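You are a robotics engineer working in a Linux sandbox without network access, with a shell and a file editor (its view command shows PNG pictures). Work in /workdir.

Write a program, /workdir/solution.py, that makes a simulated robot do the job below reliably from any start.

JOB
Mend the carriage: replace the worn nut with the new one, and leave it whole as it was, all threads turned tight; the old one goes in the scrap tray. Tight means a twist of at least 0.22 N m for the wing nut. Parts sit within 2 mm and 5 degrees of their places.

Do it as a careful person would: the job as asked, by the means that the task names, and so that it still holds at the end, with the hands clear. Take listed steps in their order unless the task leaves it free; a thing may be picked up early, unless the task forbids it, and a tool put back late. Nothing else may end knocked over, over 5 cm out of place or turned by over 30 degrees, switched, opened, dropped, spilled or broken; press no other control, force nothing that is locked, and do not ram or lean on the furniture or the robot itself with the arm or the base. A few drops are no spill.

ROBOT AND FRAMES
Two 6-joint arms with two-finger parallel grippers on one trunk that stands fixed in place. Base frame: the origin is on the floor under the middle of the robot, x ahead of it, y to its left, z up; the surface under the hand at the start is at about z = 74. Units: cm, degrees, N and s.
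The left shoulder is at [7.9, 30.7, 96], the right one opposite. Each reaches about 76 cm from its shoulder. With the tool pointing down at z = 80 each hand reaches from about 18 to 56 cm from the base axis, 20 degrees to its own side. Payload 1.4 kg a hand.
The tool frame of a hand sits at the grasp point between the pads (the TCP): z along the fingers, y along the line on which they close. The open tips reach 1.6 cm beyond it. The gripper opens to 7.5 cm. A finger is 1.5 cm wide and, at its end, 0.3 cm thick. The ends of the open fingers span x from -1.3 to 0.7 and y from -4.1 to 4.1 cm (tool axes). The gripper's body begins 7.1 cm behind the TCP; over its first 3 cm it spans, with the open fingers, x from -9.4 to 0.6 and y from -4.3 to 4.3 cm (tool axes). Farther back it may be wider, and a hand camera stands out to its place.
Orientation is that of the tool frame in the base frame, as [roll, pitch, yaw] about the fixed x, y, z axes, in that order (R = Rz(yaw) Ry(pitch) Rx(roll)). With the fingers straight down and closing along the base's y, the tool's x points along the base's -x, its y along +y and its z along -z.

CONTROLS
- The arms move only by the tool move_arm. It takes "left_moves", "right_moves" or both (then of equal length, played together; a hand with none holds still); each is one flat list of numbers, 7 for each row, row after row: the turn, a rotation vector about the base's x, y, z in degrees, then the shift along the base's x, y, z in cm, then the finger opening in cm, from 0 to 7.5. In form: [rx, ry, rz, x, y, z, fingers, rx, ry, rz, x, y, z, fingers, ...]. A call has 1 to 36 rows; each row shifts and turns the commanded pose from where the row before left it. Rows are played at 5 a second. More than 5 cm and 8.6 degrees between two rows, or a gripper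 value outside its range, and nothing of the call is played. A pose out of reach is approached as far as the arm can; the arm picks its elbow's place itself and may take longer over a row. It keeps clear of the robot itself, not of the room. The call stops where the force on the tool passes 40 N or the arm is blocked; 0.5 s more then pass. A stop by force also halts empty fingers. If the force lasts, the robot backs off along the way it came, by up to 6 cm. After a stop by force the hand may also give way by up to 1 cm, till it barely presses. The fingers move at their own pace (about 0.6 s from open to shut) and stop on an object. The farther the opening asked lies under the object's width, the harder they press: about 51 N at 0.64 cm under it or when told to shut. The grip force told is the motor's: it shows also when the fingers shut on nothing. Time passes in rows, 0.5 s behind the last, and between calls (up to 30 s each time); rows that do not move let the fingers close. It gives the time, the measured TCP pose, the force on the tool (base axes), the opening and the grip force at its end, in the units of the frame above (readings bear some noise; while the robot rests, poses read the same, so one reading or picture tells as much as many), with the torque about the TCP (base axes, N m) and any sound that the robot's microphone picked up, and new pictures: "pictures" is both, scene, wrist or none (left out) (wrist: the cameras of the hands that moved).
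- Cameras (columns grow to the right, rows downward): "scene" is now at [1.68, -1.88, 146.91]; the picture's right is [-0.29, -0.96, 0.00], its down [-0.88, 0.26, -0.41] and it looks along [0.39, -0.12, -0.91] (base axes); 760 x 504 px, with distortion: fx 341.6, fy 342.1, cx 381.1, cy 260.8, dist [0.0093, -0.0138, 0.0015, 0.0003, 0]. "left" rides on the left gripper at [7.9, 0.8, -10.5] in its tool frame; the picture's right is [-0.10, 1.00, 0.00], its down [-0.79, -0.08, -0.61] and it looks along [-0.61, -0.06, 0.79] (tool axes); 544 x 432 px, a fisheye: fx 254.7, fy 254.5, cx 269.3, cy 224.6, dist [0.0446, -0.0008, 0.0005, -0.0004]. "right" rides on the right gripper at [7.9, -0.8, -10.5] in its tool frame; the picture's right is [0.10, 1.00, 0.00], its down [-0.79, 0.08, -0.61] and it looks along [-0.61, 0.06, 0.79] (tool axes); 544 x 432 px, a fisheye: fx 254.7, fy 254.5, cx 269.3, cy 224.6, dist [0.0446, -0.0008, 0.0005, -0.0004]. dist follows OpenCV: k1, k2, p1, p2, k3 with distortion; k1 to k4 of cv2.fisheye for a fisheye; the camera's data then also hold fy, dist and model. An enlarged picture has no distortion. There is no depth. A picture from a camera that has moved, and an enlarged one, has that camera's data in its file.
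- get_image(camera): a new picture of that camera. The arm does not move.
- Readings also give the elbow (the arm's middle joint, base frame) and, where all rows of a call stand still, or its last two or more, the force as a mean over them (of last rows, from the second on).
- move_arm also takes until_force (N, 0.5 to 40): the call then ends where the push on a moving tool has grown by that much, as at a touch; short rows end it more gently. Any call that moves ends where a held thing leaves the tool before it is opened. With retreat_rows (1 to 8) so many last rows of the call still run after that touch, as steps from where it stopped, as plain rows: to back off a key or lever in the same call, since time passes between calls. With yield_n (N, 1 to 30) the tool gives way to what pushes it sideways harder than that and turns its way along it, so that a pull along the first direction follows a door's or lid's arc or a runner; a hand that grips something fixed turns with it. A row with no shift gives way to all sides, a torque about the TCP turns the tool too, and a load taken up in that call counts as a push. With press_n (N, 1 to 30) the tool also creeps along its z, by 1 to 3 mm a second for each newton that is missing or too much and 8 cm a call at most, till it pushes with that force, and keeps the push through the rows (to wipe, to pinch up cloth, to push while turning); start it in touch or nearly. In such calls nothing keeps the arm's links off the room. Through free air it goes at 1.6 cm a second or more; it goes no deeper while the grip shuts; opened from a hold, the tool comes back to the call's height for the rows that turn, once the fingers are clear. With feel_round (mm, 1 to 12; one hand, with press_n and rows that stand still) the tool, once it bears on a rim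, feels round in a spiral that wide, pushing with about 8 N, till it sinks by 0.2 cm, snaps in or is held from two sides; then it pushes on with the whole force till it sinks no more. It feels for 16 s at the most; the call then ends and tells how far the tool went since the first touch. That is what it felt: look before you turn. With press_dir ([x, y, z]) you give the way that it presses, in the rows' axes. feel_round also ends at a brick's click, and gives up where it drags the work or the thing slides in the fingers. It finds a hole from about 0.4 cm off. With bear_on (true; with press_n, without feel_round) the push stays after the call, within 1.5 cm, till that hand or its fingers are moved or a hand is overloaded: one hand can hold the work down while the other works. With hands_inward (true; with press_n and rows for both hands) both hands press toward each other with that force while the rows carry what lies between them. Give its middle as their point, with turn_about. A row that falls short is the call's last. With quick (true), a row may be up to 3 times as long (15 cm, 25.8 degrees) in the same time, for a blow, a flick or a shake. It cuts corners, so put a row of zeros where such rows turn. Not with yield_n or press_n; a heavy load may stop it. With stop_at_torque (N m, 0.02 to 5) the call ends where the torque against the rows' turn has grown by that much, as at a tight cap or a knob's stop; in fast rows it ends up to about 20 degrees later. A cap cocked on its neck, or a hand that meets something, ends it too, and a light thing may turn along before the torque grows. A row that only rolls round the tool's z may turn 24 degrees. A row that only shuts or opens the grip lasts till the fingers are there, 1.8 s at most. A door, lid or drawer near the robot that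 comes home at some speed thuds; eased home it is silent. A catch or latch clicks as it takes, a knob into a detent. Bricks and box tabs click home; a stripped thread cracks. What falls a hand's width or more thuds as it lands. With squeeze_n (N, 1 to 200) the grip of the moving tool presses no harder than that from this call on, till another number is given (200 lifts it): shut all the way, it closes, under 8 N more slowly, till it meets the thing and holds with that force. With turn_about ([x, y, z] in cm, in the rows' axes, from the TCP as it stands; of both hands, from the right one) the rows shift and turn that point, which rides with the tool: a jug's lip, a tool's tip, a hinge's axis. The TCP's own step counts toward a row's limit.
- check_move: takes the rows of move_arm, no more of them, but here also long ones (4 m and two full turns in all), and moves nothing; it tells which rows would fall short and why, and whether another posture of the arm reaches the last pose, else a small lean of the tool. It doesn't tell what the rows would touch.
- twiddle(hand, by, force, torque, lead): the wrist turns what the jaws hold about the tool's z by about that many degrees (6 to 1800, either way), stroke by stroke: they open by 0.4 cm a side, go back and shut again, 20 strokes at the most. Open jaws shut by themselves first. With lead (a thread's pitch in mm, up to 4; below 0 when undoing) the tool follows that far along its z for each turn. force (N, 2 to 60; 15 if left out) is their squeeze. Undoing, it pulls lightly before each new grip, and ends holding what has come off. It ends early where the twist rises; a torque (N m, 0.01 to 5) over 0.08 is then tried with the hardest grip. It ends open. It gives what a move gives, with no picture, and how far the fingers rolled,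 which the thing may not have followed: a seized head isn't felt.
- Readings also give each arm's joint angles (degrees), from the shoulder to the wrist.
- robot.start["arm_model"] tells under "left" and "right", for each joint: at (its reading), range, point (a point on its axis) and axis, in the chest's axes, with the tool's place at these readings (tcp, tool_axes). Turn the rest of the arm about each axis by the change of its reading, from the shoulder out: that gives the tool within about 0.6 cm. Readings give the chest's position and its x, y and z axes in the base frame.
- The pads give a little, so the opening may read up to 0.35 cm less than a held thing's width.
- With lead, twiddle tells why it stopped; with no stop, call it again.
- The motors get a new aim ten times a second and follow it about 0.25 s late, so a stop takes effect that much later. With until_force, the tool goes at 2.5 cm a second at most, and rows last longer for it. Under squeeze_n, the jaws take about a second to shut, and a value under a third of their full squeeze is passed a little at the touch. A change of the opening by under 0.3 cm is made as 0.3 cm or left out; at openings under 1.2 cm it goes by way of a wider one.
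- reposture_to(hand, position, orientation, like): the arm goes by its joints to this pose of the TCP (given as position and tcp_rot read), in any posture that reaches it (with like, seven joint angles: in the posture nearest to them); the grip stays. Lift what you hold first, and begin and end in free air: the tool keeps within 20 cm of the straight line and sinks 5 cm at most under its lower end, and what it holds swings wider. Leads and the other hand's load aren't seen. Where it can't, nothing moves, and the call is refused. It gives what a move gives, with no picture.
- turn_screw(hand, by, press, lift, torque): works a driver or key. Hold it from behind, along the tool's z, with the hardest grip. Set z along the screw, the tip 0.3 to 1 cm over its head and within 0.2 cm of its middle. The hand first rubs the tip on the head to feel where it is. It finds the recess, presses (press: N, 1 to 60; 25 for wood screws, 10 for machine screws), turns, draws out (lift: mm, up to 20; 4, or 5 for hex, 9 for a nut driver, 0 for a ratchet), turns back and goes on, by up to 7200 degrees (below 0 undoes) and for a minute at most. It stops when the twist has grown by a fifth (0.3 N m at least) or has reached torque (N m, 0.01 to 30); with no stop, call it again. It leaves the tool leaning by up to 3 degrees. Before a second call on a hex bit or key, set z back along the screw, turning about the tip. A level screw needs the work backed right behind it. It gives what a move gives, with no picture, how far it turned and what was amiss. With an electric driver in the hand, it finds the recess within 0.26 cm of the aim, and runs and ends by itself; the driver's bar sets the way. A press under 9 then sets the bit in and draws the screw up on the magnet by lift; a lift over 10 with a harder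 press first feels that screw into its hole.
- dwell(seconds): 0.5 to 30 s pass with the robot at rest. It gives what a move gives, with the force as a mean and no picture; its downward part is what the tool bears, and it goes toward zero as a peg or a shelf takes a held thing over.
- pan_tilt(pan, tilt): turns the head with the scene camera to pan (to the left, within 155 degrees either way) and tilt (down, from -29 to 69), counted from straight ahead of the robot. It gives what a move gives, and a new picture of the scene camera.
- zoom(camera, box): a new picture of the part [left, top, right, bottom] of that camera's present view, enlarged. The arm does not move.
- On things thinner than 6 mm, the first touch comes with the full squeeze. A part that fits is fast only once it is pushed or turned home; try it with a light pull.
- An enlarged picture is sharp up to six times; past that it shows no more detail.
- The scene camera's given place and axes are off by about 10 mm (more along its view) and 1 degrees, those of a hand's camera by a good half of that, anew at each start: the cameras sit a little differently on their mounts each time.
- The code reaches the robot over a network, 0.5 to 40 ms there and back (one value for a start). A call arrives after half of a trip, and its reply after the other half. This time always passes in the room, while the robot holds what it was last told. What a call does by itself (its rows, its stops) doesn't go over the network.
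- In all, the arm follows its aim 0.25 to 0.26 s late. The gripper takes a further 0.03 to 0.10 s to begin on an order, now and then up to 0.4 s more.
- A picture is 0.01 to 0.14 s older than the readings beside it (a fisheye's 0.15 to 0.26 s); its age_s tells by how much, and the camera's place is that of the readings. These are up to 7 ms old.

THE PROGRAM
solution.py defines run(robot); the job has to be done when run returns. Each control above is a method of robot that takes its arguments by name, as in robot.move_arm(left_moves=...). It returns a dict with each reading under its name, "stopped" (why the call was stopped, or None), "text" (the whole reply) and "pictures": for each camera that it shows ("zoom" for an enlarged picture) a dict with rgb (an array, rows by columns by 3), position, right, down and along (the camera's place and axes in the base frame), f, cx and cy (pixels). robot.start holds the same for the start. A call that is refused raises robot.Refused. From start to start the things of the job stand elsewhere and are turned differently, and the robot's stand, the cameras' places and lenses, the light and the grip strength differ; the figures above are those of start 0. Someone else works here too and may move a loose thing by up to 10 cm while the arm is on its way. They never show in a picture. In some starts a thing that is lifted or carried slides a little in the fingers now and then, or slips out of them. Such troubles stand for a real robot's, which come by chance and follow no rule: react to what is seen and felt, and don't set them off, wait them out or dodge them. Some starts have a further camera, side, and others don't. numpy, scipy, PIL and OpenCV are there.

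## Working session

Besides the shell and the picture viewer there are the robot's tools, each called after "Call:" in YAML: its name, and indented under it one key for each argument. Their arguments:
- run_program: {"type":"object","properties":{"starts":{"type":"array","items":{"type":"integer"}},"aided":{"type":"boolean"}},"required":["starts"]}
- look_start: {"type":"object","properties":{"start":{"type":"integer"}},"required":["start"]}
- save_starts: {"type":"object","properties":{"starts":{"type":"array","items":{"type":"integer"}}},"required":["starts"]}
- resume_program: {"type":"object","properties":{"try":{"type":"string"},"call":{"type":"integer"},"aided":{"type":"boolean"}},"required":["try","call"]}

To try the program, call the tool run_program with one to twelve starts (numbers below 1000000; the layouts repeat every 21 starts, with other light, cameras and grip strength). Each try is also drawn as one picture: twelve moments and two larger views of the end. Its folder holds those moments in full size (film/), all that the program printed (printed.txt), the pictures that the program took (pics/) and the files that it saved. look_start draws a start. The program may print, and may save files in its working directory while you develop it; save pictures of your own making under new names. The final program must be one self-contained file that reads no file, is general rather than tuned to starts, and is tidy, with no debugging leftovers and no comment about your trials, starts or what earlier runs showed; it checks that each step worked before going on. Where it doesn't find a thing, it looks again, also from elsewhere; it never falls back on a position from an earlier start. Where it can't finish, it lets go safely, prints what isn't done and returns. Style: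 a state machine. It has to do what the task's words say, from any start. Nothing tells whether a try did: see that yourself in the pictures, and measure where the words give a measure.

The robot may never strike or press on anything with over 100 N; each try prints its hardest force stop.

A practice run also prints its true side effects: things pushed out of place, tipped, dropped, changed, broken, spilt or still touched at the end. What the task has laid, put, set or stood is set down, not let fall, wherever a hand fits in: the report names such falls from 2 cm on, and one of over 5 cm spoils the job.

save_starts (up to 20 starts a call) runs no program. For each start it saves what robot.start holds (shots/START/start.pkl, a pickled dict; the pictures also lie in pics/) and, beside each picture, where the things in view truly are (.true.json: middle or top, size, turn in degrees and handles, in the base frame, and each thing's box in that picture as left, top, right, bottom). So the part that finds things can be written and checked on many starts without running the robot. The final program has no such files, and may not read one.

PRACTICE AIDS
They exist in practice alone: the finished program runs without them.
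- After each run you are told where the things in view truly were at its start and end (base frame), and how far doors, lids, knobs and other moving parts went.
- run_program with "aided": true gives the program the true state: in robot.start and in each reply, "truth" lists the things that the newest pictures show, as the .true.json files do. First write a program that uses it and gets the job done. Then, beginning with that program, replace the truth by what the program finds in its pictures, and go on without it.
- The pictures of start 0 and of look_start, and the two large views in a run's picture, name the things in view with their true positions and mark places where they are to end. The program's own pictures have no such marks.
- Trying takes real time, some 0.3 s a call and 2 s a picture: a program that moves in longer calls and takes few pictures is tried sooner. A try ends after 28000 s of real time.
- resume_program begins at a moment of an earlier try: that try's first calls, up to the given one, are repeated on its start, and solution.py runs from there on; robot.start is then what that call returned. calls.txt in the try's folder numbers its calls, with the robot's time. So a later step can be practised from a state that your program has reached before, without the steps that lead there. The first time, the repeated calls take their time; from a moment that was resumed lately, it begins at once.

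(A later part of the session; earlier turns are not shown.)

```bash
    def sink(self, arm, H, press):
        """Lower the hand to H in small steps, until it lags by press; True if it got there."""
        lead = arm.aim[2, 3] - arm.reading[2, 3]
        for _ in range(40):
            miss = arm.miss(H)
            if miss[5] > -.06:
                return True
            if lead - (arm.aim[2, 3] - arm.reading[2, 3]) > press:
                break
            arm.nudge(np.r_[np.clip(.5 * miss[:5], -.15, .15), -np.clip(-miss[5], .15, .3)])
        return False

    def set_aside(self, arm):
        """Stand the load on the nearest bare place."""
        thing = arm.load
        lean = np.degrees(np.arccos(-(inv(thing.offset))[2, 2]))
        for spot in self.spots(thing, thing.pose[:3, 3]):
            cost, goal = self.best_put(self.costs(arm, thing, spot, lean), thing.pose, yaw_of(arm.hand), spot,
                                       thing is not self.bench.plate)
            if cost < 10:
                self.bring(arm, goal, 1.4)
                return self.set_down(arm, goal)
        raise Setback(f'there is no room for the {thing.name}')

    def park(self, thing, near):
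        """Move a thing to a bare place near this point."""
        for spot in self.spots(thing, near):
            plan = self.plan(thing, spot, thing is not self.bench.plate)
            if plan:
                self.pick(thing, plan)
                self.bring(plan.arm, plan.goal, 1.4)
                return self.set_down(plan.arm, plan.goal)
        raise Setback(f'the {thing.name} cannot be reached')

    def fetch(self, thing, goal, any_heading):
        """Pick a thing up so that it can be put at goal, by way of the table's middle if need be."""
        for _ in range(2):
            if thing.lost:
                self.find(thing)
            plan = self.plan(thing, goal, any_heading)
            dplan(thing, plan)  # DEV
            if plan and plan.lean <= 36:
                self.pick(thing, plan)
                return plan
            self.park(thing, np.array([40., 0]))
        raise Setback(f'the {thing.name} cannot be brought to its place')
E
cat > p7_states.py <<'E'


# ---------------------------------------------------------------- the job

HUB_WIDTH = 1.7
STROKE_SQUEEZE = 30


@dataclass
class Window:
    """An arm, a lean and the range of yaws in which it can turn a wing nut."""
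    arm: Arm
    lean: float
    low: float
    high: float

    def first_grip(self, angle, way):
        """The yaw that leaves the longest stroke; in a narrow window the hub is gripped too."""
        period = 180 if self.high - self.low >= 180 else 90
        end = self.low if way > 0 else self.high
        return end + way * ((way * (angle - end) + 4) % period - 4)


class Job(Handler):
    """Each state does one step and names the next one."""

    def survey(self):
        bench = self.bench
        for arm in self.arms:
            for count, lookout in enumerate(LOOKOUTS):
                if count >= 3 and arm.calibrations >= 2 and arm.sightings >= 2:
                    break
                view = self.look_out(arm, *lookout)
                arm.calibrate()
                if arm.sightings and bench.see_carriage(arm) or bench.spot_carriage(arm, view):
                    bench.map(arm, view)
                    for thing in (bench.new, bench.tray):
                        if thing.lost:
                            bench.spot(arm, thing, view)
            if not (arm.calibrations and arm.sightings):
                raise Setback('the carriage was not found')
        for thing in (bench.new, bench.tray):
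            if thing.lost:
                self.find(thing)
        return 'take_off_wing_nuts'

    def window(self, wing):
        options = []
        for arm, lean in product(self.arms, (18, 24, 30)):
            costs = self.costs(arm, wing, self.bench.seat(wing), lean, hover=1.8)
            for i, j in product(range(len(YAWS)), repeat=2):
                if 90 < YAWS[j] - YAWS[i] <= 180 and costs[i:j + 1].max() < 10:
                    score = (YAWS[j] - YAWS[i]) / 30 + 2 * (YAWS[j] - YAWS[i] == 180) - costs[i:j + 1].mean()
                    options.append((score, Window(arm, lean, YAWS[i], YAWS[j])))
        if not options:
            raise Setback('a wing nut is out of reach')
        return max(options, key=lambda option: option[0])[1]

    def reach_for_wing_nut(self, wing, window):
        """Bring the open fingers down round a wing nut."""
        arm, yaw = window.arm, (window.low + window.high) / 2
        self.travel(arm, shift(z=HOVER) @ wing.grasp(wing.pose, yaw, window.lean), wing.opening)
        self.bench.see_carriage(arm)
        self.check_on_stud(arm, wing)
        arm.glide(wing.grasp(wing.pose, yaw, window.lean))

    def check_on_stud(self, arm, wing):
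        if not self.bench.see_on_stud(arm, wing):
            raise Setback('a wing nut is not seen on its stud')

    def round_stud(self, wing, window, yaws, rise=0.):
        M = shift(z=self.bench.height(wing) + rise) @ self.bench.seat(wing)
        return [wing.grasp(M, yaw, window.lean) for yaw in yaws]

    def regrip(self, wing, window, way, squeeze):
        """Swing the open fingers back and grip the wing nut; gives the yaw, and whether it is held by its tips."""
        arm = window.arm
        for _ in range(3):
            yaw, now = window.first_grip(heading(wing.pose), way), yaw_of(arm.hand)
            if abs(yaw - now) > 6:
                yaws = np.linspace(now, yaw, int(abs(yaw - now) / 14) + 2)[1:]
                arm.follow(self.round_stud(wing, window, yaws), swing=17, quick=True)
            self.check_on_stud(arm, wing)
            if abs(wrap(heading(wing.pose) - yaw, 90)) < 6:
                break
        yaw += wrap(heading(wing.pose) - yaw, 90)
        arm.settle(self.round_stud(wing, window, [yaw])[0], .15, .2, 3)
        by_tips = abs(wrap(heading(wing.pose) - yaw, 180)) < 45
        self.close_on(arm, wing, wing.shape.grip_width if by_tips else HUB_WIDTH, squeeze)
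        dstroke(self, arm, wing, yaw, by_tips)  # DEV
        return yaw, by_tips

    def screw(self, wing, window, start, end, rise=0., rest=0):
        yaws = np.linspace(start, end, int(abs(end - start) / 7.6) + 2)[1:]
        window.arm.follow(self.round_stud(wing, window, yaws, rise), rest=rest)
        wing.lay(spin(wing.pose, end - start))

    def unscrew(self, wing):
        """Turn a wing nut off its stud, stroke by stroke; it ends in the hand."""
        bench, window = self.bench, self.window(wing)
        arm = window.arm
        dwindow(window)  # DEV
        self.reach_for_wing_nut(wing, window)
        for _ in range(45):
            tight = bench.height(wing) < .1
            yaw, by_tips = self.regrip(wing, window, 1, FULL_SQUEEZE if tight else STROKE_SQUEEZE)
            self.screw(wing, window, yaw, window.high, .05)
            if by_tips and bench.height(wing) > THREAD - .06:
                wing.ride(arm)
                arm.nudge(*[(0, 0, 0, 0, 0, .3)] * 4, np.zeros(6))
                bench.see_carriage(arm)
                if bench.see_held(arm) and bench.height(wing) > THREAD + .3:
                    arm.grip(0, squeeze_n=FULL_SQUEEZE)
                    return self.lift_clear(arm) or arm
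                wing.lay(flat(wing.pose, bench.seat(wing)[2, 3] + THREAD))
                arm.nudge(*[(0, 0, 0, 0, 0, -.3)] * 4)
            arm.grip(wing.opening)
        raise Setback('a wing nut does not come off')

    def take_off_wing_nuts(self):
        for wing in self.bench.wings:
            if self.bench.is_over_seat(wing):
                self.set_aside(self.unscrew(wing))
        return 'take_off_plate'

    def take_off_plate(self):
        bench = self.bench
        bench.carriage.shape = BARE_CARRIAGE
        if bench.is_over_seat(bench.plate):
            self.park(bench.plate, bench.plate.pose[:3, 3])
        return 'done'


MOST_SETBACKS = 0


def run(robot):
    job, state = Job(robot), 'survey'
    job, state = dresume(job, state)  # DEV
    while state != 'done':
        dstate(job, state)  # DEV
        state = getattr(job, state)()
    dextra(job)  # DEV
E
sed -i 's/from scipy.ndimage import gaussian_filter1d/from scipy.ndimage import gaussian_filter1d, maximum_filter1d/' p1_geom.py
cat > dbg.py <<'E'


import pickle, time, os, traceback
from PIL import Image
np.set_printoptions(precision=2, suppress=True, linewidth=190)
SIGHTS=[];RESUME=None;DR=[None]
class Rec:
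    def __init__(s,robot):
        s.r=robot;s.start=robot.start;s.Refused=robot.Refused;s.log=[];s.n=0;s.last=robot.start;s.truth={};s.npic=0
        s.keep('start',{},robot.start)
    def keep(s,name,kw,r):
        c=dict(r);c['pictures']={k:{a:b for a,b in p.items() if a!='rgb'} for k,p in (r.get('pictures') or {}).items()}
        s.log.append((name,kw,c));s.last=r
        if r.get('truth'): s.truth=r['truth']
        for l in r['text'].split('\n'):
            if name=='move_arm' and not l.startswith(('left','right','chest','head','time','truth')): print('   #',s.n,l[:200])
    def __getattr__(s,name):
        def call(**kw):
            r=getattr(s.r,name)(**kw);s.n+=1;s.keep(name,kw,r);return r
        return call
    def save(s):
        pickle.dump(s.log,open('log.pkl','wb'));pickle.dump(SIGHTS,open('sights.pkl','wb'))
def dtruth(name,near=None):
    T=[t for t in DR[0].truth if t['name']==name and 'centre' in t] if DR[0] else []
    if near is not None: T=sorted(T,key=lambda t:norm(np.array(t['centre'][:2])-near[:2,3]))[:1]
    return [(t['centre'],t['yaw'],t['tilt']) for t in T]
def dp(M): return f"{M[:3,3]} h{heading(M):.1f} t{tilt(M):.1f}"
def dsight(bench,arm,thing,guesses,offsets,doubt,view,best):
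    if not DR[0]: return
    n=DR[0].n
    SIGHTS.append(dict(n=n,side=arm.side,thing=bench.things.index(thing),guesses=guesses,offsets=offsets,doubt=doubt,hand=arm.hand,mount=arm.mount,width=arm.width,
        poses=[None if t.lost else t.pose for t in bench.things],bare=bench.carriage.shape is BARE_CARRIAGE,M=best and best.M,count=best and best.count,share=best and best.share,held=thing.holder is not None))
    if not best: print(f'  [{n}] {thing.name}: nothing');return
    W=arm.camera@best.M;C=bench.carriage.pose
    if thing is bench.carriage and C is not None:
        d=untwist(inv(C)@W)
        if best.share<.85 or norm(d[3:])>.25 or best.count<45: print(f'  [{n}] {arm.side[0]} carriage {best.count} {best.share:.2f} off {d}')
    else: print(f"  [{n}] {arm.side[0]} {thing.name} {best.count} {best.share:.2f} {dp(W if C is None else inv(C)@W)}",f"held, slid {untwist(inv(thing.pose)@W)}" if thing.holder else '',dtruth(thing.name,W))
def dplan(thing,plan): print('PLAN',thing.name,plan and (round(plan.cost,2),plan.arm.side,plan.lean,round(plan.yaw),dp(plan.goal)))
def dwindow(w): print('WINDOW',w.arm.side,w.lean,w.low,w.high)
def dstroke(job,arm,wing,yaw,tips): print(f"    grip yaw {yaw:.0f} {'tips' if tips else 'hub'} w {arm.width} h {job.bench.height(wing):.3f} t {arm.reply['time_s']}")
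def dstate(job,state):
    r=DR[0];print('STATE',state,'call',r.n+getattr(r,'base',0),'t',r.last['time_s'],'cpu',round(time.process_time()))
    b=job.bench
    D=dict(state=state,arms=[{k:v for k,v in a.__dict__.items() if k not in('robot','chain','lens','load','reply')} for a in job.arms],things=[(t.rest,t.lost) for t in b.things],
        job={k:v for k,v in job.__dict__.items() if k not in('arms','bench')},maps=(b.free,b.white,b.leaflet),bare=b.carriage.shape is BARE_CARRIAGE,start=r.start)
    pickle.dump(D,open(f'state_{r.n+getattr(r,"base",0)}.pkl','wb'))
def dresume(job,state):
    if not RESUME: return job,state
    D=DR[0].D
    for a,d in zip(job.arms,D['arms']): a.__dict__.update(d)
    b=job.bench;job.__dict__.update(D['job'])
    for t,(rest,lost) in zip(b.things,D['things']): t.rest,t.lost=rest,lost
    b.free,b.white,b.leaflet=D['maps']
    if D['bare']: b.carriage.shape=BARE_CARRIAGE
    return job,D['state']
def dextra(job): pass
E
cat > tail.py <<'E'


_run=run
def run(robot):
    r=DR[0]=Rec(robot)
    if RESUME:
        r.D=pickle.load(open(f'/workdir/runs/{RESUME[0]}/state_{RESUME[1]}.pkl','rb'));r.start=r.D['start'];r.base=RESUME[1]
    try: _run(r)
    except Exception: print(traceback.format_exc()[-900:])
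    finally: r.save()
E
cat > build.py <<'E'
import sys,re
parts=''.join(open(f'/workdir/dev/{p}.py').read() for p in('p1_geom','p2_vision','p3_models','p4_arm','p5_bench','p6_job','p7_states'))
if sys.argv[1:2]==['final']:
    out=''.join(l for l in parts.splitlines(True) if '# DEV' not in l)
else:
    out=parts+open('/workdir/dev/dbg.py').read()
    for a in sys.argv[1:]:
        if a.endswith('.py'): out+=open('/workdir/dev/'+a).read()
        else: r,n=a.split(':');out+=f'RESUME=({r!r},{n})\n'
    out+=open('/workdir/dev/tail.py').read()
open('/workdir/solution.py','w').write(out);compile(out,'solution.py','exec')
E
python3 - <<'E'
s=open('/workdir/dev/p6_job.py').read()
a=s.index("            middle = shift(x=-detour)");b=s.index("            routes.append")
s=s[:a]+'''            path = np.array([arm.hand] + between(arm.hand, goal, step * length / (length + detour)))
            path[:, 0, 3] -= detour * np.sin(np.linspace(0, np.pi, len(path)))
            X = np.array([carry(H, points) for H in path])
            lift = np.maximum((self.bench.heights(X, 2.) + room - X[..., 2]).max(1), 0)
            path[:, 2, 3] = np.maximum(path[:, 2, 3], maximum_filter1d((path[:, 2, 3] + lift) * (lift > 0), 3))
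'''+s[b:]
s=s.replace("        routes = []\n        for detour in (0, 8, 14):","        routes, length = [], norm(arm.miss(goal)[3:5]) + 1\n        for detour in (0, 5, 10) if length > 20 else (0,):")
open('/workdir/dev/p6_job.py','w').write(s)
s=open('/workdir/dev/lib.py').read()
s=s.replace("('p1_geom','p2_vision','p3_models','p4_arm','dbg')","('p1_geom','p2_vision','p3_models','p4_arm','p5_bench','p6_job','p7_states','dbg')")
open('/workdir/dev/lib.py','w').write(s)
E
cat > x1.py <<'E'
def dextra(job):
    b=job.bench;a=job.arms[int(b.carriage.pose[1,3]<0)];C=b.carriage.pose;out=[]
    for p,yaw,lean in(((3,0,14),0,10),((0,0,10),0,25),((0,5,9),-50*a.sign,20),((0,-5,9),40*a.sign,20),((0,0,11),-80*a.sign,20),((0,6.4,7),0,20)):
        job.travel(a,tool_at(carry(C,p),yaw,lean),7.5);b.see_carriage(a);out.append((DR[0].n,a.camera))
    pickle.dump((out,C),open('out.pkl','wb'))
E
python3 build.py x1.py; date
```

```text
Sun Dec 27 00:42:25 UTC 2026
```

Call:
run_program:
  starts: [0,4,15,1]
  aided: true

```text
start 0: the program ran to its end; ended at 0 s after 0 calls; force stops 0; side effects: none; picture: runs/015_start0/film.png
truly, at the start (base frame, cm): new nut middle [62.6, -0.2, 76.0], turned -75.0 degrees; keeper plate middle [48.5, -8.0, 78.4], turned -90.0 degrees; wing nut middle [48.5, -1.6, 79.9], turned -90.0 degrees; wing nut middle [48.5, -14.4, 79.9], turned -90.0 degrees; worn nut middle [48.5, -8.0, 79.2], turned -90.0 degrees; scrap tray top [51.0, -44.0, 74.4], turned -93.0 degrees; scrap tray middle [51.0, -44.0, 75.4], turned -93.0 degrees
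truly, at the end (base frame, cm): new nut middle [62.6, -0.2, 76.0], turned -75.0 degrees; keeper plate middle [48.5, -8.0, 78.4], turned -90.0 degrees; wing nut middle [48.5, -1.6, 79.9], turned -90.0 degrees; wing nut middle [48.5, -14.4, 79.9], turned -90.0 degrees; worn nut middle [48.5, -8.0, 79.2], turned -90.0 degrees; scrap tray top [51.0, -44.0, 74.4], turned -93.0 degrees; scrap tray middle [51.0, -44.0, 75.4], turned -93.0 degrees
Traceback (most recent call last):
  File "solution.py", line 1363, in run
    try: _run(r)
         ~~~~^^^
  File "solution.py", line 1291, in run
    dstate(job, state)  # DEV
    ~~~~~~^^^^^^^^^^^^
  File "solution.py", line 1336, in dstate
    r=DR[0];print('STATE',state,'call',r.n+getattr(r,'base',0),'t',r.last['time_s'],'cpu',round(time.process_time()))
                                       ~~~^~~~~~~~~~~~~~~~~~~~
TypeError: unsupported operand type(s) for +: 'int' and 'function'

start 4: the program ran to its end; ended at 0 s after 0 calls; force stops 0; side effects: none; picture: runs/015_start4/film.png
truly, at the start (base frame, cm): new nut middle [34.4, 23.9, 76.0], turned -9.0 degrees; keeper plate middle [48.5, 12.0, 78.4], turned -90.0 degrees; wing nut middle [48.5, 18.4, 79.9], turned -90.0 degrees; wing nut middle [48.5, 5.6, 79.9], turned -90.0 degrees; worn nut middle [48.5, 12.0, 79.2], turned -90.0 degrees; scrap tray top [51.0, -24.0, 74.4], turned -93.0 degrees; scrap tray middle [51.0, -24.0, 75.4], turned -93.0 degrees
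truly, at the end (base frame, cm): new nut middle [34.4, 23.9, 76.0], turned -9.0 degrees; keeper plate middle [48.5, 12.0, 78.4], turned -90.0 degrees; wing nut middle [48.5, 18.4, 79.9], turned -90.0 degrees; wing nut middle [48.5, 5.6, 79.9], turned -90.0 degrees; worn nut middle [48.5, 12.0, 79.2], turned -90.0 degrees; scrap tray top [51.0, -24.0, 74.4], turned -93.0 degrees; scrap tray middle [51.0, -24.0, 75.4], turned -93.0 degrees
Traceback (most recent call last):
  File "solution.py", line 1363, in run
    try: _run(r)
         ~~~~^^^
  File "solution.py", line 1291, in run
    dstate(job, state)  # DEV
    ~~~~~~^^^^^^^^^^^^
  File "solution.py", line 1336, in dstate
    r=DR[0];print('STATE',state,'call',r.n+getattr(r,'base',0),'t',r.last['time_s'],'cpu',round(time.process_time()))
                                       ~~~^~~~~~~~~~~~~~~~~~~~
TypeError: unsupported operand type(s) for +: 'int' and 'function'

start 15: the program ran to its end; ended at 0 s after 0 calls; force stops 0; side effects: none; picture: runs/015_start15/film.png
truly, at the start (base frame, cm): new nut middle [39.9, 21.7, 76.0], turned 148.0 degrees; keeper plate middle [53.5, 7.0, 78.4], turned -90.0 degrees; wing nut middle [53.5, 13.4, 79.9], turned -90.0 degrees; wing nut middle [53.5, 0.6, 79.9], turned -90.0 degrees; worn nut middle [53.5, 7.0, 79.2], turned -90.0 degrees; scrap tray top [56.0, -29.0, 74.4], turned -93.0 degrees; scrap tray middle [56.0, -29.0, 75.4], turned -93.0 degrees
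truly, at the end (base frame, cm): new nut middle [39.9, 21.7, 76.0], turned 148.0 degrees; keeper plate middle [53.5, 7.0, 78.4], turned -90.0 degrees; wing nut middle [53.5, 13.4, 79.9], turned -90.0 degrees; wing nut middle [53.5, 0.6, 79.9], turned -90.0 degrees; worn nut middle [53.5, 7.0, 79.2], turned -90.0 degrees; scrap tray top [56.0, -29.0, 74.4], turned -93.0 degrees; scrap tray middle [56.0, -29.0, 75.4], turned -93.0 degrees
Traceback (most recent call last):
  File "solution.py", line 1363, in run
    try: _run(r)
         ~~~~^^^
  File "solution.py", line 1291, in run
    dstate(job, state)  # DEV
    ~~~~~~^^^^^^^^^^^^
  File "solution.py", line 1336, in dstate
    r=DR[0];print('STATE',state,'call',r.n+getattr(r,'base',0),'t',r.last['time_s'],'cpu',round(time.process_time()))
                                       ~~~^~~~~~~~~~~~~~~~~~~~
TypeError: unsupported operand type(s) for +: 'int' and 'function'

start 1: the program ran to its end; ended at 0 s after 0 calls; force stops 0; side effects: none; picture: runs/015_start1/film.png
truly, at the start (base frame, cm): new nut middle [50.1, 30.9, 76.0], turned -16.0 degrees; keeper plate middle [48.5, -8.0, 78.4], turned -90.0 degrees; wing nut middle [48.5, -1.6, 79.9], turned -90.0 degrees; wing nut middle [48.5, -14.4, 79.9], turned -90.0 degrees; worn nut middle [48.5, -8.0, 79.2], turned -90.0 degrees; scrap tray top [51.0, -44.0, 74.4], turned -93.0 degrees; scrap tray middle [51.0, -44.0, 75.4], turned -93.0 degrees; leaflet middle [72.0, -8.3, 87.3], turned -110.0 degrees
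truly, at the end (base frame, cm): new nut middle [50.1, 30.9, 76.0], turned -16.0 degrees; keeper plate middle [48.5, -8.0, 78.4], turned -90.0 degrees; wing nut middle [48.5, -1.6, 79.9], turned -90.0 degrees; wing nut middle [48.5, -14.4, 79.9], turned -90.0 degrees; worn nut middle [48.5, -8.0, 79.2], turned -90.0 degrees; scrap tray top [51.0, -44.0, 74.4], turned -93.0 degrees; scrap tray middle [51.0, -44.0, 75.4], turned -93.0 degrees; leaflet middle [72.0, -8.3, 87.3], turned -110.0 degrees
Traceback (most recent call last):
  File "solution.py", line 1363, in run
    try: _run(r)
         ~~~~^^^
  File "solution.py", line 1291, in run
    dstate(job, state)  # DEV
    ~~~~~~^^^^^^^^^^^^
  File "solution.py", line 1336, in dstate
    r=DR[0];print('STATE',state,'call',r.n+getattr(r,'base',0),'t',r.last['time_s'],'cpu',round(time.process_time()))
                                       ~~~^~~~~~~~~~~~~~~~~~~~
TypeError: unsupported operand type(s) for +: 'int' and 'function'
```

```bash
cd /workdir/dev && cat build.py dbg.py tail.py x1.py && wc -l p*.py
```

```text
import sys,re
parts=''.join(open(f'/workdir/dev/{p}.py').read() for p in('p1_geom','p2_vision','p3_models','p4_arm','p5_bench','p6_job','p7_states'))
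if sys.argv[1:2]==['final']:
    out=''.join(l for l in parts.splitlines(True) if '# DEV' not in l)
else:
    out=parts+open('/workdir/dev/dbg.py').read()
    for a in sys.argv[1:]:
        if a.endswith('.py'): out+=open('/workdir/dev/'+a).read()
        else: r,n=a.split(':');out+=f'RESUME=({r!r},{n})\n'
    out+=open('/workdir/dev/tail.py').read()
open('/workdir/solution.py','w').write(out);compile(out,'solution.py','exec')


import pickle, time, os, traceback
from PIL import Image
np.set_printoptions(precision=2, suppress=True, linewidth=190)
SIGHTS=[];RESUME=None;DR=[None]
class Rec:
    def __init__(s,robot):
        s.r=robot;s.start=robot.start;s.Refused=robot.Refused;s.log=[];s.n=0;s.last=robot.start;s.truth={};s.npic=0
        s.keep('start',{},robot.start)
    def keep(s,name,kw,r):
        c=dict(r);c['pictures']={k:{a:b for a,b in p.items() if a!='rgb'} for k,p in (r.get('pictures') or {}).items()}
        s.log.append((name,kw,c));s.last=r
        if r.get('truth'): s.truth=r['truth']
        for l in r['text'].split('\n'):
            if name=='move_arm' and not l.startswith(('left','right','chest','head','time','truth')): print('   #',s.n,l[:200])
    def __getattr__(s,name):
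        def call(**kw):
            r=getattr(s.r,name)(**kw);s.n+=1;s.keep(name,kw,r);return r
        return call
    def save(s):
        pickle.dump(s.log,open('log.pkl','wb'));pickle.dump(SIGHTS,open('sights.pkl','wb'))
def dtruth(name,near=None):
    T=[t for t in DR[0].truth if t['name']==name and 'centre' in t] if DR[0] else []
    if near is not None: T=sorted(T,key=lambda t:norm(np.array(t['centre'][:2])-near[:2,3]))[:1]
    return [(t['centre'],t['yaw'],t['tilt']) for t in T]
def dp(M): return f"{M[:3,3]} h{heading(M):.1f} t{tilt(M):.1f}"
def dsight(bench,arm,thing,guesses,offsets,doubt,view,best):
    if not DR[0]: return
    n=DR[0].n
    SIGHTS.append(dict(n=n,side=arm.side,thing=bench.things.index(thing),guesses=guesses,offsets=offsets,doubt=doubt,hand=arm.hand,mount=arm.mount,width=arm.width,
        poses=[None if t.lost else t.pose for t in bench.things],bare=bench.carriage.shape is BARE_CARRIAGE,M=best and best.M,count=best and best.count,share=best and best.share,held=thing.holder is not None))
    if not best: print(f'  [{n}] {thing.name}: nothing');return
    W=arm.camera@best.M;C=bench.carriage.pose
    if thing is bench.carriage and C is not None:
        d=untwist(inv(C)@W)
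        if best.share<.85 or norm(d[3:])>.25 or best.count<45: print(f'  [{n}] {arm.side[0]} carriage {best.count} {best.share:.2f} off {d}')
    else: print(f"  [{n}] {arm.side[0]} {thing.name} {best.count} {best.share:.2f} {dp(W if C is None else inv(C)@W)}",f"held, slid {untwist(inv(thing.pose)@W)}" if thing.holder else '',dtruth(thing.name,W))
def dplan(thing,plan): print('PLAN',thing.name,plan and (round(plan.cost,2),plan.arm.side,plan.lean,round(plan.yaw),dp(plan.goal)))
def dwindow(w): print('WINDOW',w.arm.side,w.lean,w.low,w.high)
def dstroke(job,arm,wing,yaw,tips): print(f"    grip yaw {yaw:.0f} {'tips' if tips else 'hub'} w {arm.width} h {job.bench.height(wing):.3f} t {arm.reply['time_s']}")
def dstate(job,state):
    r=DR[0];print('STATE',state,'call',r.n+getattr(r,'base',0),'t',r.last['time_s'],'cpu',round(time.process_time()))
    b=job.bench
    D=dict(state=state,arms=[{k:v for k,v in a.__dict__.items() if k not in('robot','chain','lens','load','reply')} for a in job.arms],things=[(t.rest,t.lost) for t in b.things],
        job={k:v for k,v in job.__dict__.items() if k not in('arms','bench')},maps=(b.free,b.white,b.leaflet),bare=b.carriage.shape is BARE_CARRIAGE,start=r.start)
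    pickle.dump(D,open(f'state_{r.n+getattr(r,"base",0)}.pkl','wb'))
def dresume(job,state):
    if not RESUME: return job,state
    D=DR[0].D
    for a,d in zip(job.arms,D['arms']): a.__dict__.update(d)
    b=job.bench;job.__dict__.update(D['job'])
    for t,(rest,lost) in zip(b.things,D['things']): t.rest,t.lost=rest,lost
    b.free,b.white,b.leaflet=D['maps']
    if D['bare']: b.carriage.shape=BARE_CARRIAGE
    return job,D['state']
def dextra(job): pass


_run=run
def run(robot):
    r=DR[0]=Rec(robot)
    if RESUME:
        r.D=pickle.load(open(f'/workdir/runs/{RESUME[0]}/state_{RESUME[1]}.pkl','rb'));r.start=r.D['start'];r.base=RESUME[1]
    try: _run(r)
    except Exception: print(traceback.format_exc()[-900:])
    finally: r.save()
def dextra(job):
    b=job.bench;a=job.arms[int(b.carriage.pose[1,3]<0)];C=b.carriage.pose;out=[]
    for p,yaw,lean in(((3,0,14),0,10),((0,0,10),0,25),((0,5,9),-50*a.sign,20),((0,-5,9),40*a.sign,20),((0,0,11),-80*a.sign,20),((0,6.4,7),0,20)):
        job.travel(a,tool_at(carry(C,p),yaw,lean),7.5);b.see_carriage(a);out.append((DR[0].n,a.camera))
    pickle.dump((out,C),open('out.pkl','wb'))
  148 p1_geom.py
  229 p2_vision.py
  130 p3_models.py
  148 p4_arm.py
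  229 p5_bench.py
  266 p6_job.py
  143 p7_states.py
 1293 total
```

```bash
cd /workdir/dev && cat p1_geom.py p2_vision.py
```

```text
import copy
from dataclasses import dataclass
from itertools import product

import cv2
import numpy as np
from scipy.ndimage import gaussian_filter1d, maximum_filter1d
from scipy.spatial import ConvexHull

inv = np.linalg.inv
norm = np.linalg.norm


# ---------------------------------------------------------------- poses (cm, degrees)

def rot(vector):
    return cv2.Rodrigues(np.radians(np.asarray(vector, float)))[0]


def rotvec(R):
    return np.degrees(cv2.Rodrigues(np.ascontiguousarray(R[:3, :3]))[0].ravel())


def pose(p=(0, 0, 0), R=None):
    M = np.eye(4)
    M[:3, 3] = p
    if R is not None:
        M[:3, :3] = R
    return M


def shift(x=0., y=0., z=0.):
    return pose((x, y, z))


def turn(x=0., y=0., z=0.):
    return pose(R=rot((x, y, z)))


def twist(v):
    """Pose from a rotation vector and a shift."""
    return pose(v[3:6], rot(v[:3]))


def untwist(M):
    return np.r_[rotvec(M), M[:3, 3]]


def carry(M, points):
    return np.asarray(points, float) @ M[:3, :3].T + M[:3, 3]


def heading(M):
    return np.degrees(np.arctan2(M[1, 0] - M[0, 1], M[0, 0] + M[1, 1]))


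def tilt(M):
    return np.degrees(np.arccos(np.clip(M[2, 2], -1, 1)))


def wrap(angle, period=360.):
    return (angle + period / 2) % period - period / 2


def blend(A, B, u):
    return pose(A[:3, 3] + u * (B[:3, 3] - A[:3, 3]), rot(u * rotvec(B @ inv(A))) @ A[:3, :3])


def spread(*sigmas):
    return np.diag(np.square(sigmas, dtype=float))


def lattice(step, x, y, z=0.):
    """Points in a box about the origin, with these half sizes."""
    return np.array(list(product(*(step * np.arange(-round(h / step), round(h / step) + 1) for h in (x, y, z)))))


def tool_at(p, yaw=0., lean=0.):
    """Tool pose with the fingers down, leaning away from the hand's camera."""
    return pose(p) @ turn(z=yaw) @ turn(y=180 - lean)


def yaw_of(H):
    return np.degrees(np.arctan2(-H[0, 1], H[1, 1]))


def flat(M, z):
    """The upright pose at height z that is nearest to M."""
    return shift(M[0, 3], M[1, 3], z) @ turn(z=heading(M))


def spin(H, angle):
    """H turned about the vertical through its own origin."""
    return pose(H[:3, 3], rot((0, 0, angle)) @ H[:3, :3])


def between(A, B, step=4., swing=7.5):
    """Tool poses from A to B; the yaw never passes behind the wrist."""
    a, b = yaw_of(A), yaw_of(B)
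    A, B = spin(A, -a), spin(B, -b)
    count = int(max(norm(B[:3, 3] - A[:3, 3]) / step, np.hypot(b - a, norm(rotvec(B @ inv(A)))) / swing)) + 1
    return [spin(blend(A, B, u), a + u * (b - a)) for u in np.arange(1, count + 1) / count]


class Chain:
    """Kinematics of one arm."""
    MOVING = [0, 1, 3, 4, 5, 6]
    STRAIGHT_ELBOW = 15.

    def __init__(self, model, chest):
        self.points = np.array(model['point'])[self.MOVING] + chest
        axes = np.array(model['axis'])[self.MOVING]
        self.axes = axes / norm(axes, axis=1)[:, None]
        self.home = np.array(model['at'])[self.MOVING]
        self.low, self.high = np.array(model['range'])[self.MOVING].T
        self.low[2] = self.STRAIGHT_ELBOW
        self.tool = pose(np.array(model['tcp']) + chest, rot(rotvec(np.array(model['tool_axes']).T)))

    def forward(self, q):
        """Tool pose, and its Jacobian (turn, then shift, per degree) in the base frame."""
        R, t = np.eye(3), np.zeros(3)
        axes, points = np.empty((6, 3)), np.empty((6, 3))
        for j in range(6):
            axes[j], points[j] = R @ self.axes[j], R @ self.points[j] + t
            Q = rot(self.axes[j] * (q[j] - self.home[j]))
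            t = t + R @ (self.points[j] - Q @ self.points[j])
            R = R @ Q
        H = pose(t, R) @ self.tool
        return H, np.r_[axes.T, np.radians(np.cross(axes, H[:3, 3] - points)).T]

    def inverse(self, H, q, offset=0.):
        """Joint readings near q that give H, and how far they miss it."""
        scale = np.array([.35, .35, .35, 1, 1, 1])
        q = np.array(q, float)
        for _ in range(30):
            now, J = self.forward(q + offset)
            miss = scale * np.r_[rotvec(H @ inv(now)), H[:3, 3] - now[:3, 3]]
            if norm(miss) < 2e-3:
                break
            J = J * scale[:, None]
            for _ in range(2):
                step = np.linalg.solve(J.T @ J + 2e-4 * np.eye(6), J.T @ miss)
                J = J * ~(((q <= self.low) & (step < 0)) | ((q >= self.high) & (step > 0)))
            moved = np.clip(q + step * 20 / max(20, np.abs(step).max()), self.low, self.high)
            if np.abs(moved - q).max() < 5e-3:
                break
            q = moved
        return q, norm(miss)


# ---------------------------------------------------------------- pictures and edge fitting

# Colour weights that are higher inside an outline than outside it; ANY takes any contrast.
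WARM = np.array([1., 0, -1])
BRIGHT_RED = np.array([1., 0, 0])
RED = np.array([.5, -1, .5])
NOT_BLUE = np.array([0, 2., -2])
LIGHT = np.ones(3) / 3
DARK = -LIGHT
ANY = np.zeros(3)


class View:
    """A picture and its lens."""

    def __init__(self, picture):
        self.rgb = np.asarray(picture['rgb'], np.float32)
        self.size = np.array(self.rgb.shape[1::-1])
        self.f = np.array([picture['f'], picture.get('fy', picture['f'])])
        self.centre = np.array([picture['cx'], picture['cy']])
        self.fisheye = np.array(picture['dist'][:4]) if picture.get('model') == 'fisheye' else None

    def bend(self, angle):
        return angle * (1 + sum(k * angle ** (2 * i + 2) for i, k in enumerate(self.fisheye)))

    def project(self, X):
        if self.fisheye is None:
            return X[..., :2] / np.maximum(X[..., 2:], .5) * self.f + self.centre
        r = norm(X[..., :2], axis=-1, keepdims=True) + 1e-9
        return X[..., :2] / r * self.bend(np.minimum(np.arctan2(r, X[..., 2:]), 1.6)) * self.f + self.centre

    def rays(self, uv):
        xy = (np.asarray(uv, float) - self.centre) / self.f
        if self.fisheye is not None:
            r = norm(xy, axis=-1, keepdims=True) + 1e-9
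            angles = np.linspace(0, 1.5, 200)
            xy = xy / r * np.tan(np.interp(r, self.bend(angles), angles))
        return np.concatenate([xy, np.ones_like(xy[..., :1])], -1)

    def shows(self, X, margin=4):
        uv = self.project(X)
        return (X[..., 2] > 2) & (uv > margin).all(-1) & (uv < self.size - 1 - margin).all(-1)

    def blurred(self, sigma):
        soft = copy.copy(self)
        soft.rgb = cv2.GaussianBlur(self.rgb, (0, 0), sigma)
        return soft

    def colours(self, uv):
        flat = np.asarray(uv, np.float32).reshape(len(uv), -1, 2)
        out = cv2.remap(self.rgb, flat[..., 0], flat[..., 1], cv2.INTER_LINEAR, borderMode=cv2.BORDER_REPLICATE)
        return out.reshape(uv.shape[:-1] + (3,))


def rounded(a, b, r, step=.3, centre=(0, 0)):
    """Outline of a rounded rectangle: rows of x, y and the outward normal."""
    rows = []
    for k, corner in enumerate([(a - r, b - r), (r - a, b - r), (r - a, r - b), (a - r, r - b)]):
        n = np.array([np.cos(k * np.pi / 2), np.sin(k * np.pi / 2)])
        length = 2 * ((a if k % 2 else b) - r)
        count = round(length / step)
        for i in range(count):
            rows.append([*(corner + r * n + np.array([n[1], -n[0]]) * length * (1 - (i + .5) / count)), *n])
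        count = round(r * np.pi / 2 / step)
        for i in range(count):
            angle = (k + (i + .5) / count) * np.pi / 2
            n = np.array([np.cos(angle), np.sin(angle)])
            rows.append([*(corner + r * n), *n])
    return np.array(rows) + [*centre, 0, 0]


def circle(r, centre=(0, 0), count=24):
    angle = (np.arange(count) + .5) * 2 * np.pi / count
    n = np.c_[np.cos(angle), np.sin(angle)]
    return np.c_[r * n + centre, n]


def rim(outline, z, colour):
    """Edge samples (point, tangent, colour weights) of an outline at height z."""
    n = len(outline)
    return np.c_[outline[:, :2], np.broadcast_to(z, n), -outline[:, 3], outline[:, 2], np.zeros(n),
                 np.tile(colour, (n, 1))]


def line(a, b, colour, count):
    """Edge samples from a to b, with the inside on their left as the camera sees them."""
    a, b = np.array(a, float), np.array(b, float)
    return np.c_[np.linspace(a, b, count), np.tile(np.r_[(b - a) / norm(b - a), colour], (count, 1))]


def facing(outline, eye):
    return ((eye[:2] - outline[:, :2]) * outline[:, 2:]).sum(1) > 0


def lathe(*profile, centre=(0, 0)):
    """Corner points of a round part from its (radius, height) profile."""
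    return np.vstack([rim(circle(r, centre, 48), z, ANY)[:, :3] for r, z in profile])


def slab(outline, z0, z1):
    return np.vstack([rim(outline, z, ANY)[:, :3] for z in (z0, z1)])


def silhouette(corners, eye, colour, step):
    """Edge samples round a convex part as it is seen from the eye."""
    rays = corners - eye
    along = rays.mean(0)
    u = np.cross(along, (.6, .8, .01))
    v = np.cross(along, u)
    image = rays @ np.c_[u / norm(u), v / norm(v)] / (rays @ along)[:, None] * (along @ along)
    ring = ConvexHull(image).vertices[::-1]
    ring = np.r_[ring, ring[0]]
    ends = np.r_[0, np.cumsum(norm(np.diff(image[ring], axis=0), axis=1))]
    at = np.interp(np.arange(step / 2, ends[-1], step), ends, np.arange(len(ring)))
    a, b = corners[ring[at.astype(int)]], corners[ring[at.astype(int) + 1]]
    return np.c_[a + (at % 1)[:, None] * (b - a), (b - a) / norm(b - a, axis=1)[:, None], np.tile(colour, (len(at), 1))]


def prism(outline, z0, z1, grow=0.):
    """A convex solid as rows of half spaces."""
    o = outline[np.unique(outline[:, 2:].round(2), axis=0, return_index=True)[1]]
    sides = np.c_[o[:, 2:], np.zeros(len(o)), -(o[:, :2] * o[:, 2:]).sum(1) - grow]
    return np.r_[sides, [[0, 0, 1, -z1 - grow], [0, 0, -1, z0]]]


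def hull(points, grow=0.):
    return np.unique(ConvexHull(points).equations.round(5), axis=0) - [0, 0, 0, grow]


def placed(solids, M):
    return [S @ inv(M) for S in solids]


def hidden(points, eye, solids):
    out = np.zeros(len(points), bool)
    for S in solids:
        depth, rate = points @ S[:, :3].T + S[:, 3], (eye - points) @ S[:, :3].T
        t = -depth / np.where(np.abs(rate) < 1e-9, 1e-9, rate)
        out |= np.where(rate >= 0, t, 1).min(1) > np.maximum(np.where(rate < 0, t, 0).max(1), .004)
    return out


def unhidden(edges, eye, solids):
    return edges[~hidden(edges[:, :3], eye, solids)]


def normals(view, M, edges):
    """Pixel, tangent and outward normal of every sample."""
    uv = view.project(carry(M, edges[:, :3]))
    t = view.project(carry(M, edges[:, :3] + .01 * edges[:, 3:6])) - uv
    t /= norm(t, axis=1)[:, None] + 1e-12
    return uv, t, np.c_[-t[:, 1], t[:, 0]]


def strength(step, edges):
    """How much a colour step from outside to inside speaks for each edge."""
    colour = edges[:, 6:]
    return np.where(colour.any(1), (step * colour).sum(-1), norm(step, axis=-1) / 1.7)


def visible(view, M, model, blockers):
    eye = inv(M)[:3, 3]
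    edges = unhidden(model(eye), eye, placed(blockers, inv(M)))
    return edges[view.shows(carry(M, edges[:, :3]))]


def scan(view, guesses, offsets, model, gap, blockers=(), keep=1):
    """The guesses, each moved by its best offset, whose edges stand out most; gap is in pixels."""
    soft, ranked = view.blurred(gap / 2), []
    for M in guesses:
        edges = visible(view, M, model, blockers)
        if len(edges) >= 8:
            n = gap * normals(view, M, edges)[2]
            uv = view.project(carry(M, edges[:, :3]) + offsets[:, None])
            score = np.tanh(strength(soft.colours(uv - n) - soft.colours(uv + n), edges) / 25).mean(1)
            ranked.append((score.max(), pose(offsets[score.argmax()]) @ M))
    return [M for _, M in sorted(ranked, key=lambda entry: -entry[0])[:keep]]


def search(view, M, edges, reach):
    """Where the picture has each edge, within reach pixels of the model."""
    offsets = np.arange(-reach - 3, reach + 3.1, .5)
    uv, t, n = normals(view, M, edges)
    grid = (uv[:, None, None] + offsets[:, None, None] * n[:, None, None]
            + np.array([-1.5, 0, 1.5])[:, None] * t[:, None, None])
    slope = 2 * gaussian_filter1d(view.colours(grid).mean(2), 2, axis=1, order=1, mode='nearest')
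    g = strength(-slope.swapaxes(0, 1), edges).T
    core = g[:, 6:-6]
    peaks = np.where((core >= g[:, 5:-7]) & (core >= g[:, 7:-5]), core, 0)
    k = np.argmax(peaks * np.exp(-.5 * (offsets[6:-6] / reach) ** 2), 1)
    i = np.arange(len(edges))
    a, b, c = g[i, k + 5], g[i, k + 6], g[i, k + 7]
    offset = offsets[k + 6] + .5 * np.clip(.5 * (a - c) / np.minimum(a - 2 * b + c, -1e-6), -1, 1)
    return uv + offset[:, None] * n, n, peaks[i, k] > 2


class Match:
    """A fitted pose in the camera's frame, with its support and its information matrix."""

    def __init__(self, M, count=0, share=0., information=None):
        self.M, self.count, self.share, self.information = M, count, share, information


def fit(view, guess, model, doubt, reaches=(12, 7, 4, 3, 3), blockers=(), start=None):
    """Fit model(eye) -> edges to the picture; doubt is the covariance of the guess."""
    M = guess if start is None else start
    prior = inv(doubt)
    for reach in reaches:
        edges = visible(view, M, model, blockers)
        if len(edges) < 8:
            return Match(M)
        points = edges[:, :3]
        found, n, clear = search(view, M, edges, reach)
        for tolerance in (.6, .4, .3, .25):
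            X = carry(M, points)
            uv = view.project(X)
            error = ((found - uv) * n).sum(1)
            g = np.stack([((view.project(X + 1e-3 * axis) - uv) * n).sum(1) for axis in M[:3, :3].T], 1) * 1e3
            J = np.c_[np.radians(np.cross(points, g)), g]
            s = max(1., reach * tolerance)
            w = clear / (1 + (error / s) ** 2) ** 2 / (1.5 * s) ** 2
            information = J.T @ (J * w[:, None])
            M = M @ twist(np.linalg.solve(information + prior, J.T @ (w * error) - prior @ untwist(inv(guess) @ M)))
    good = clear & (np.abs(((found - view.project(carry(M, points))) * n).sum(1)) < 1.5)
    match = Match(M, good.sum(), good.mean(), information)
    match.debug = (view, points, good)  # DEV
    return match
```

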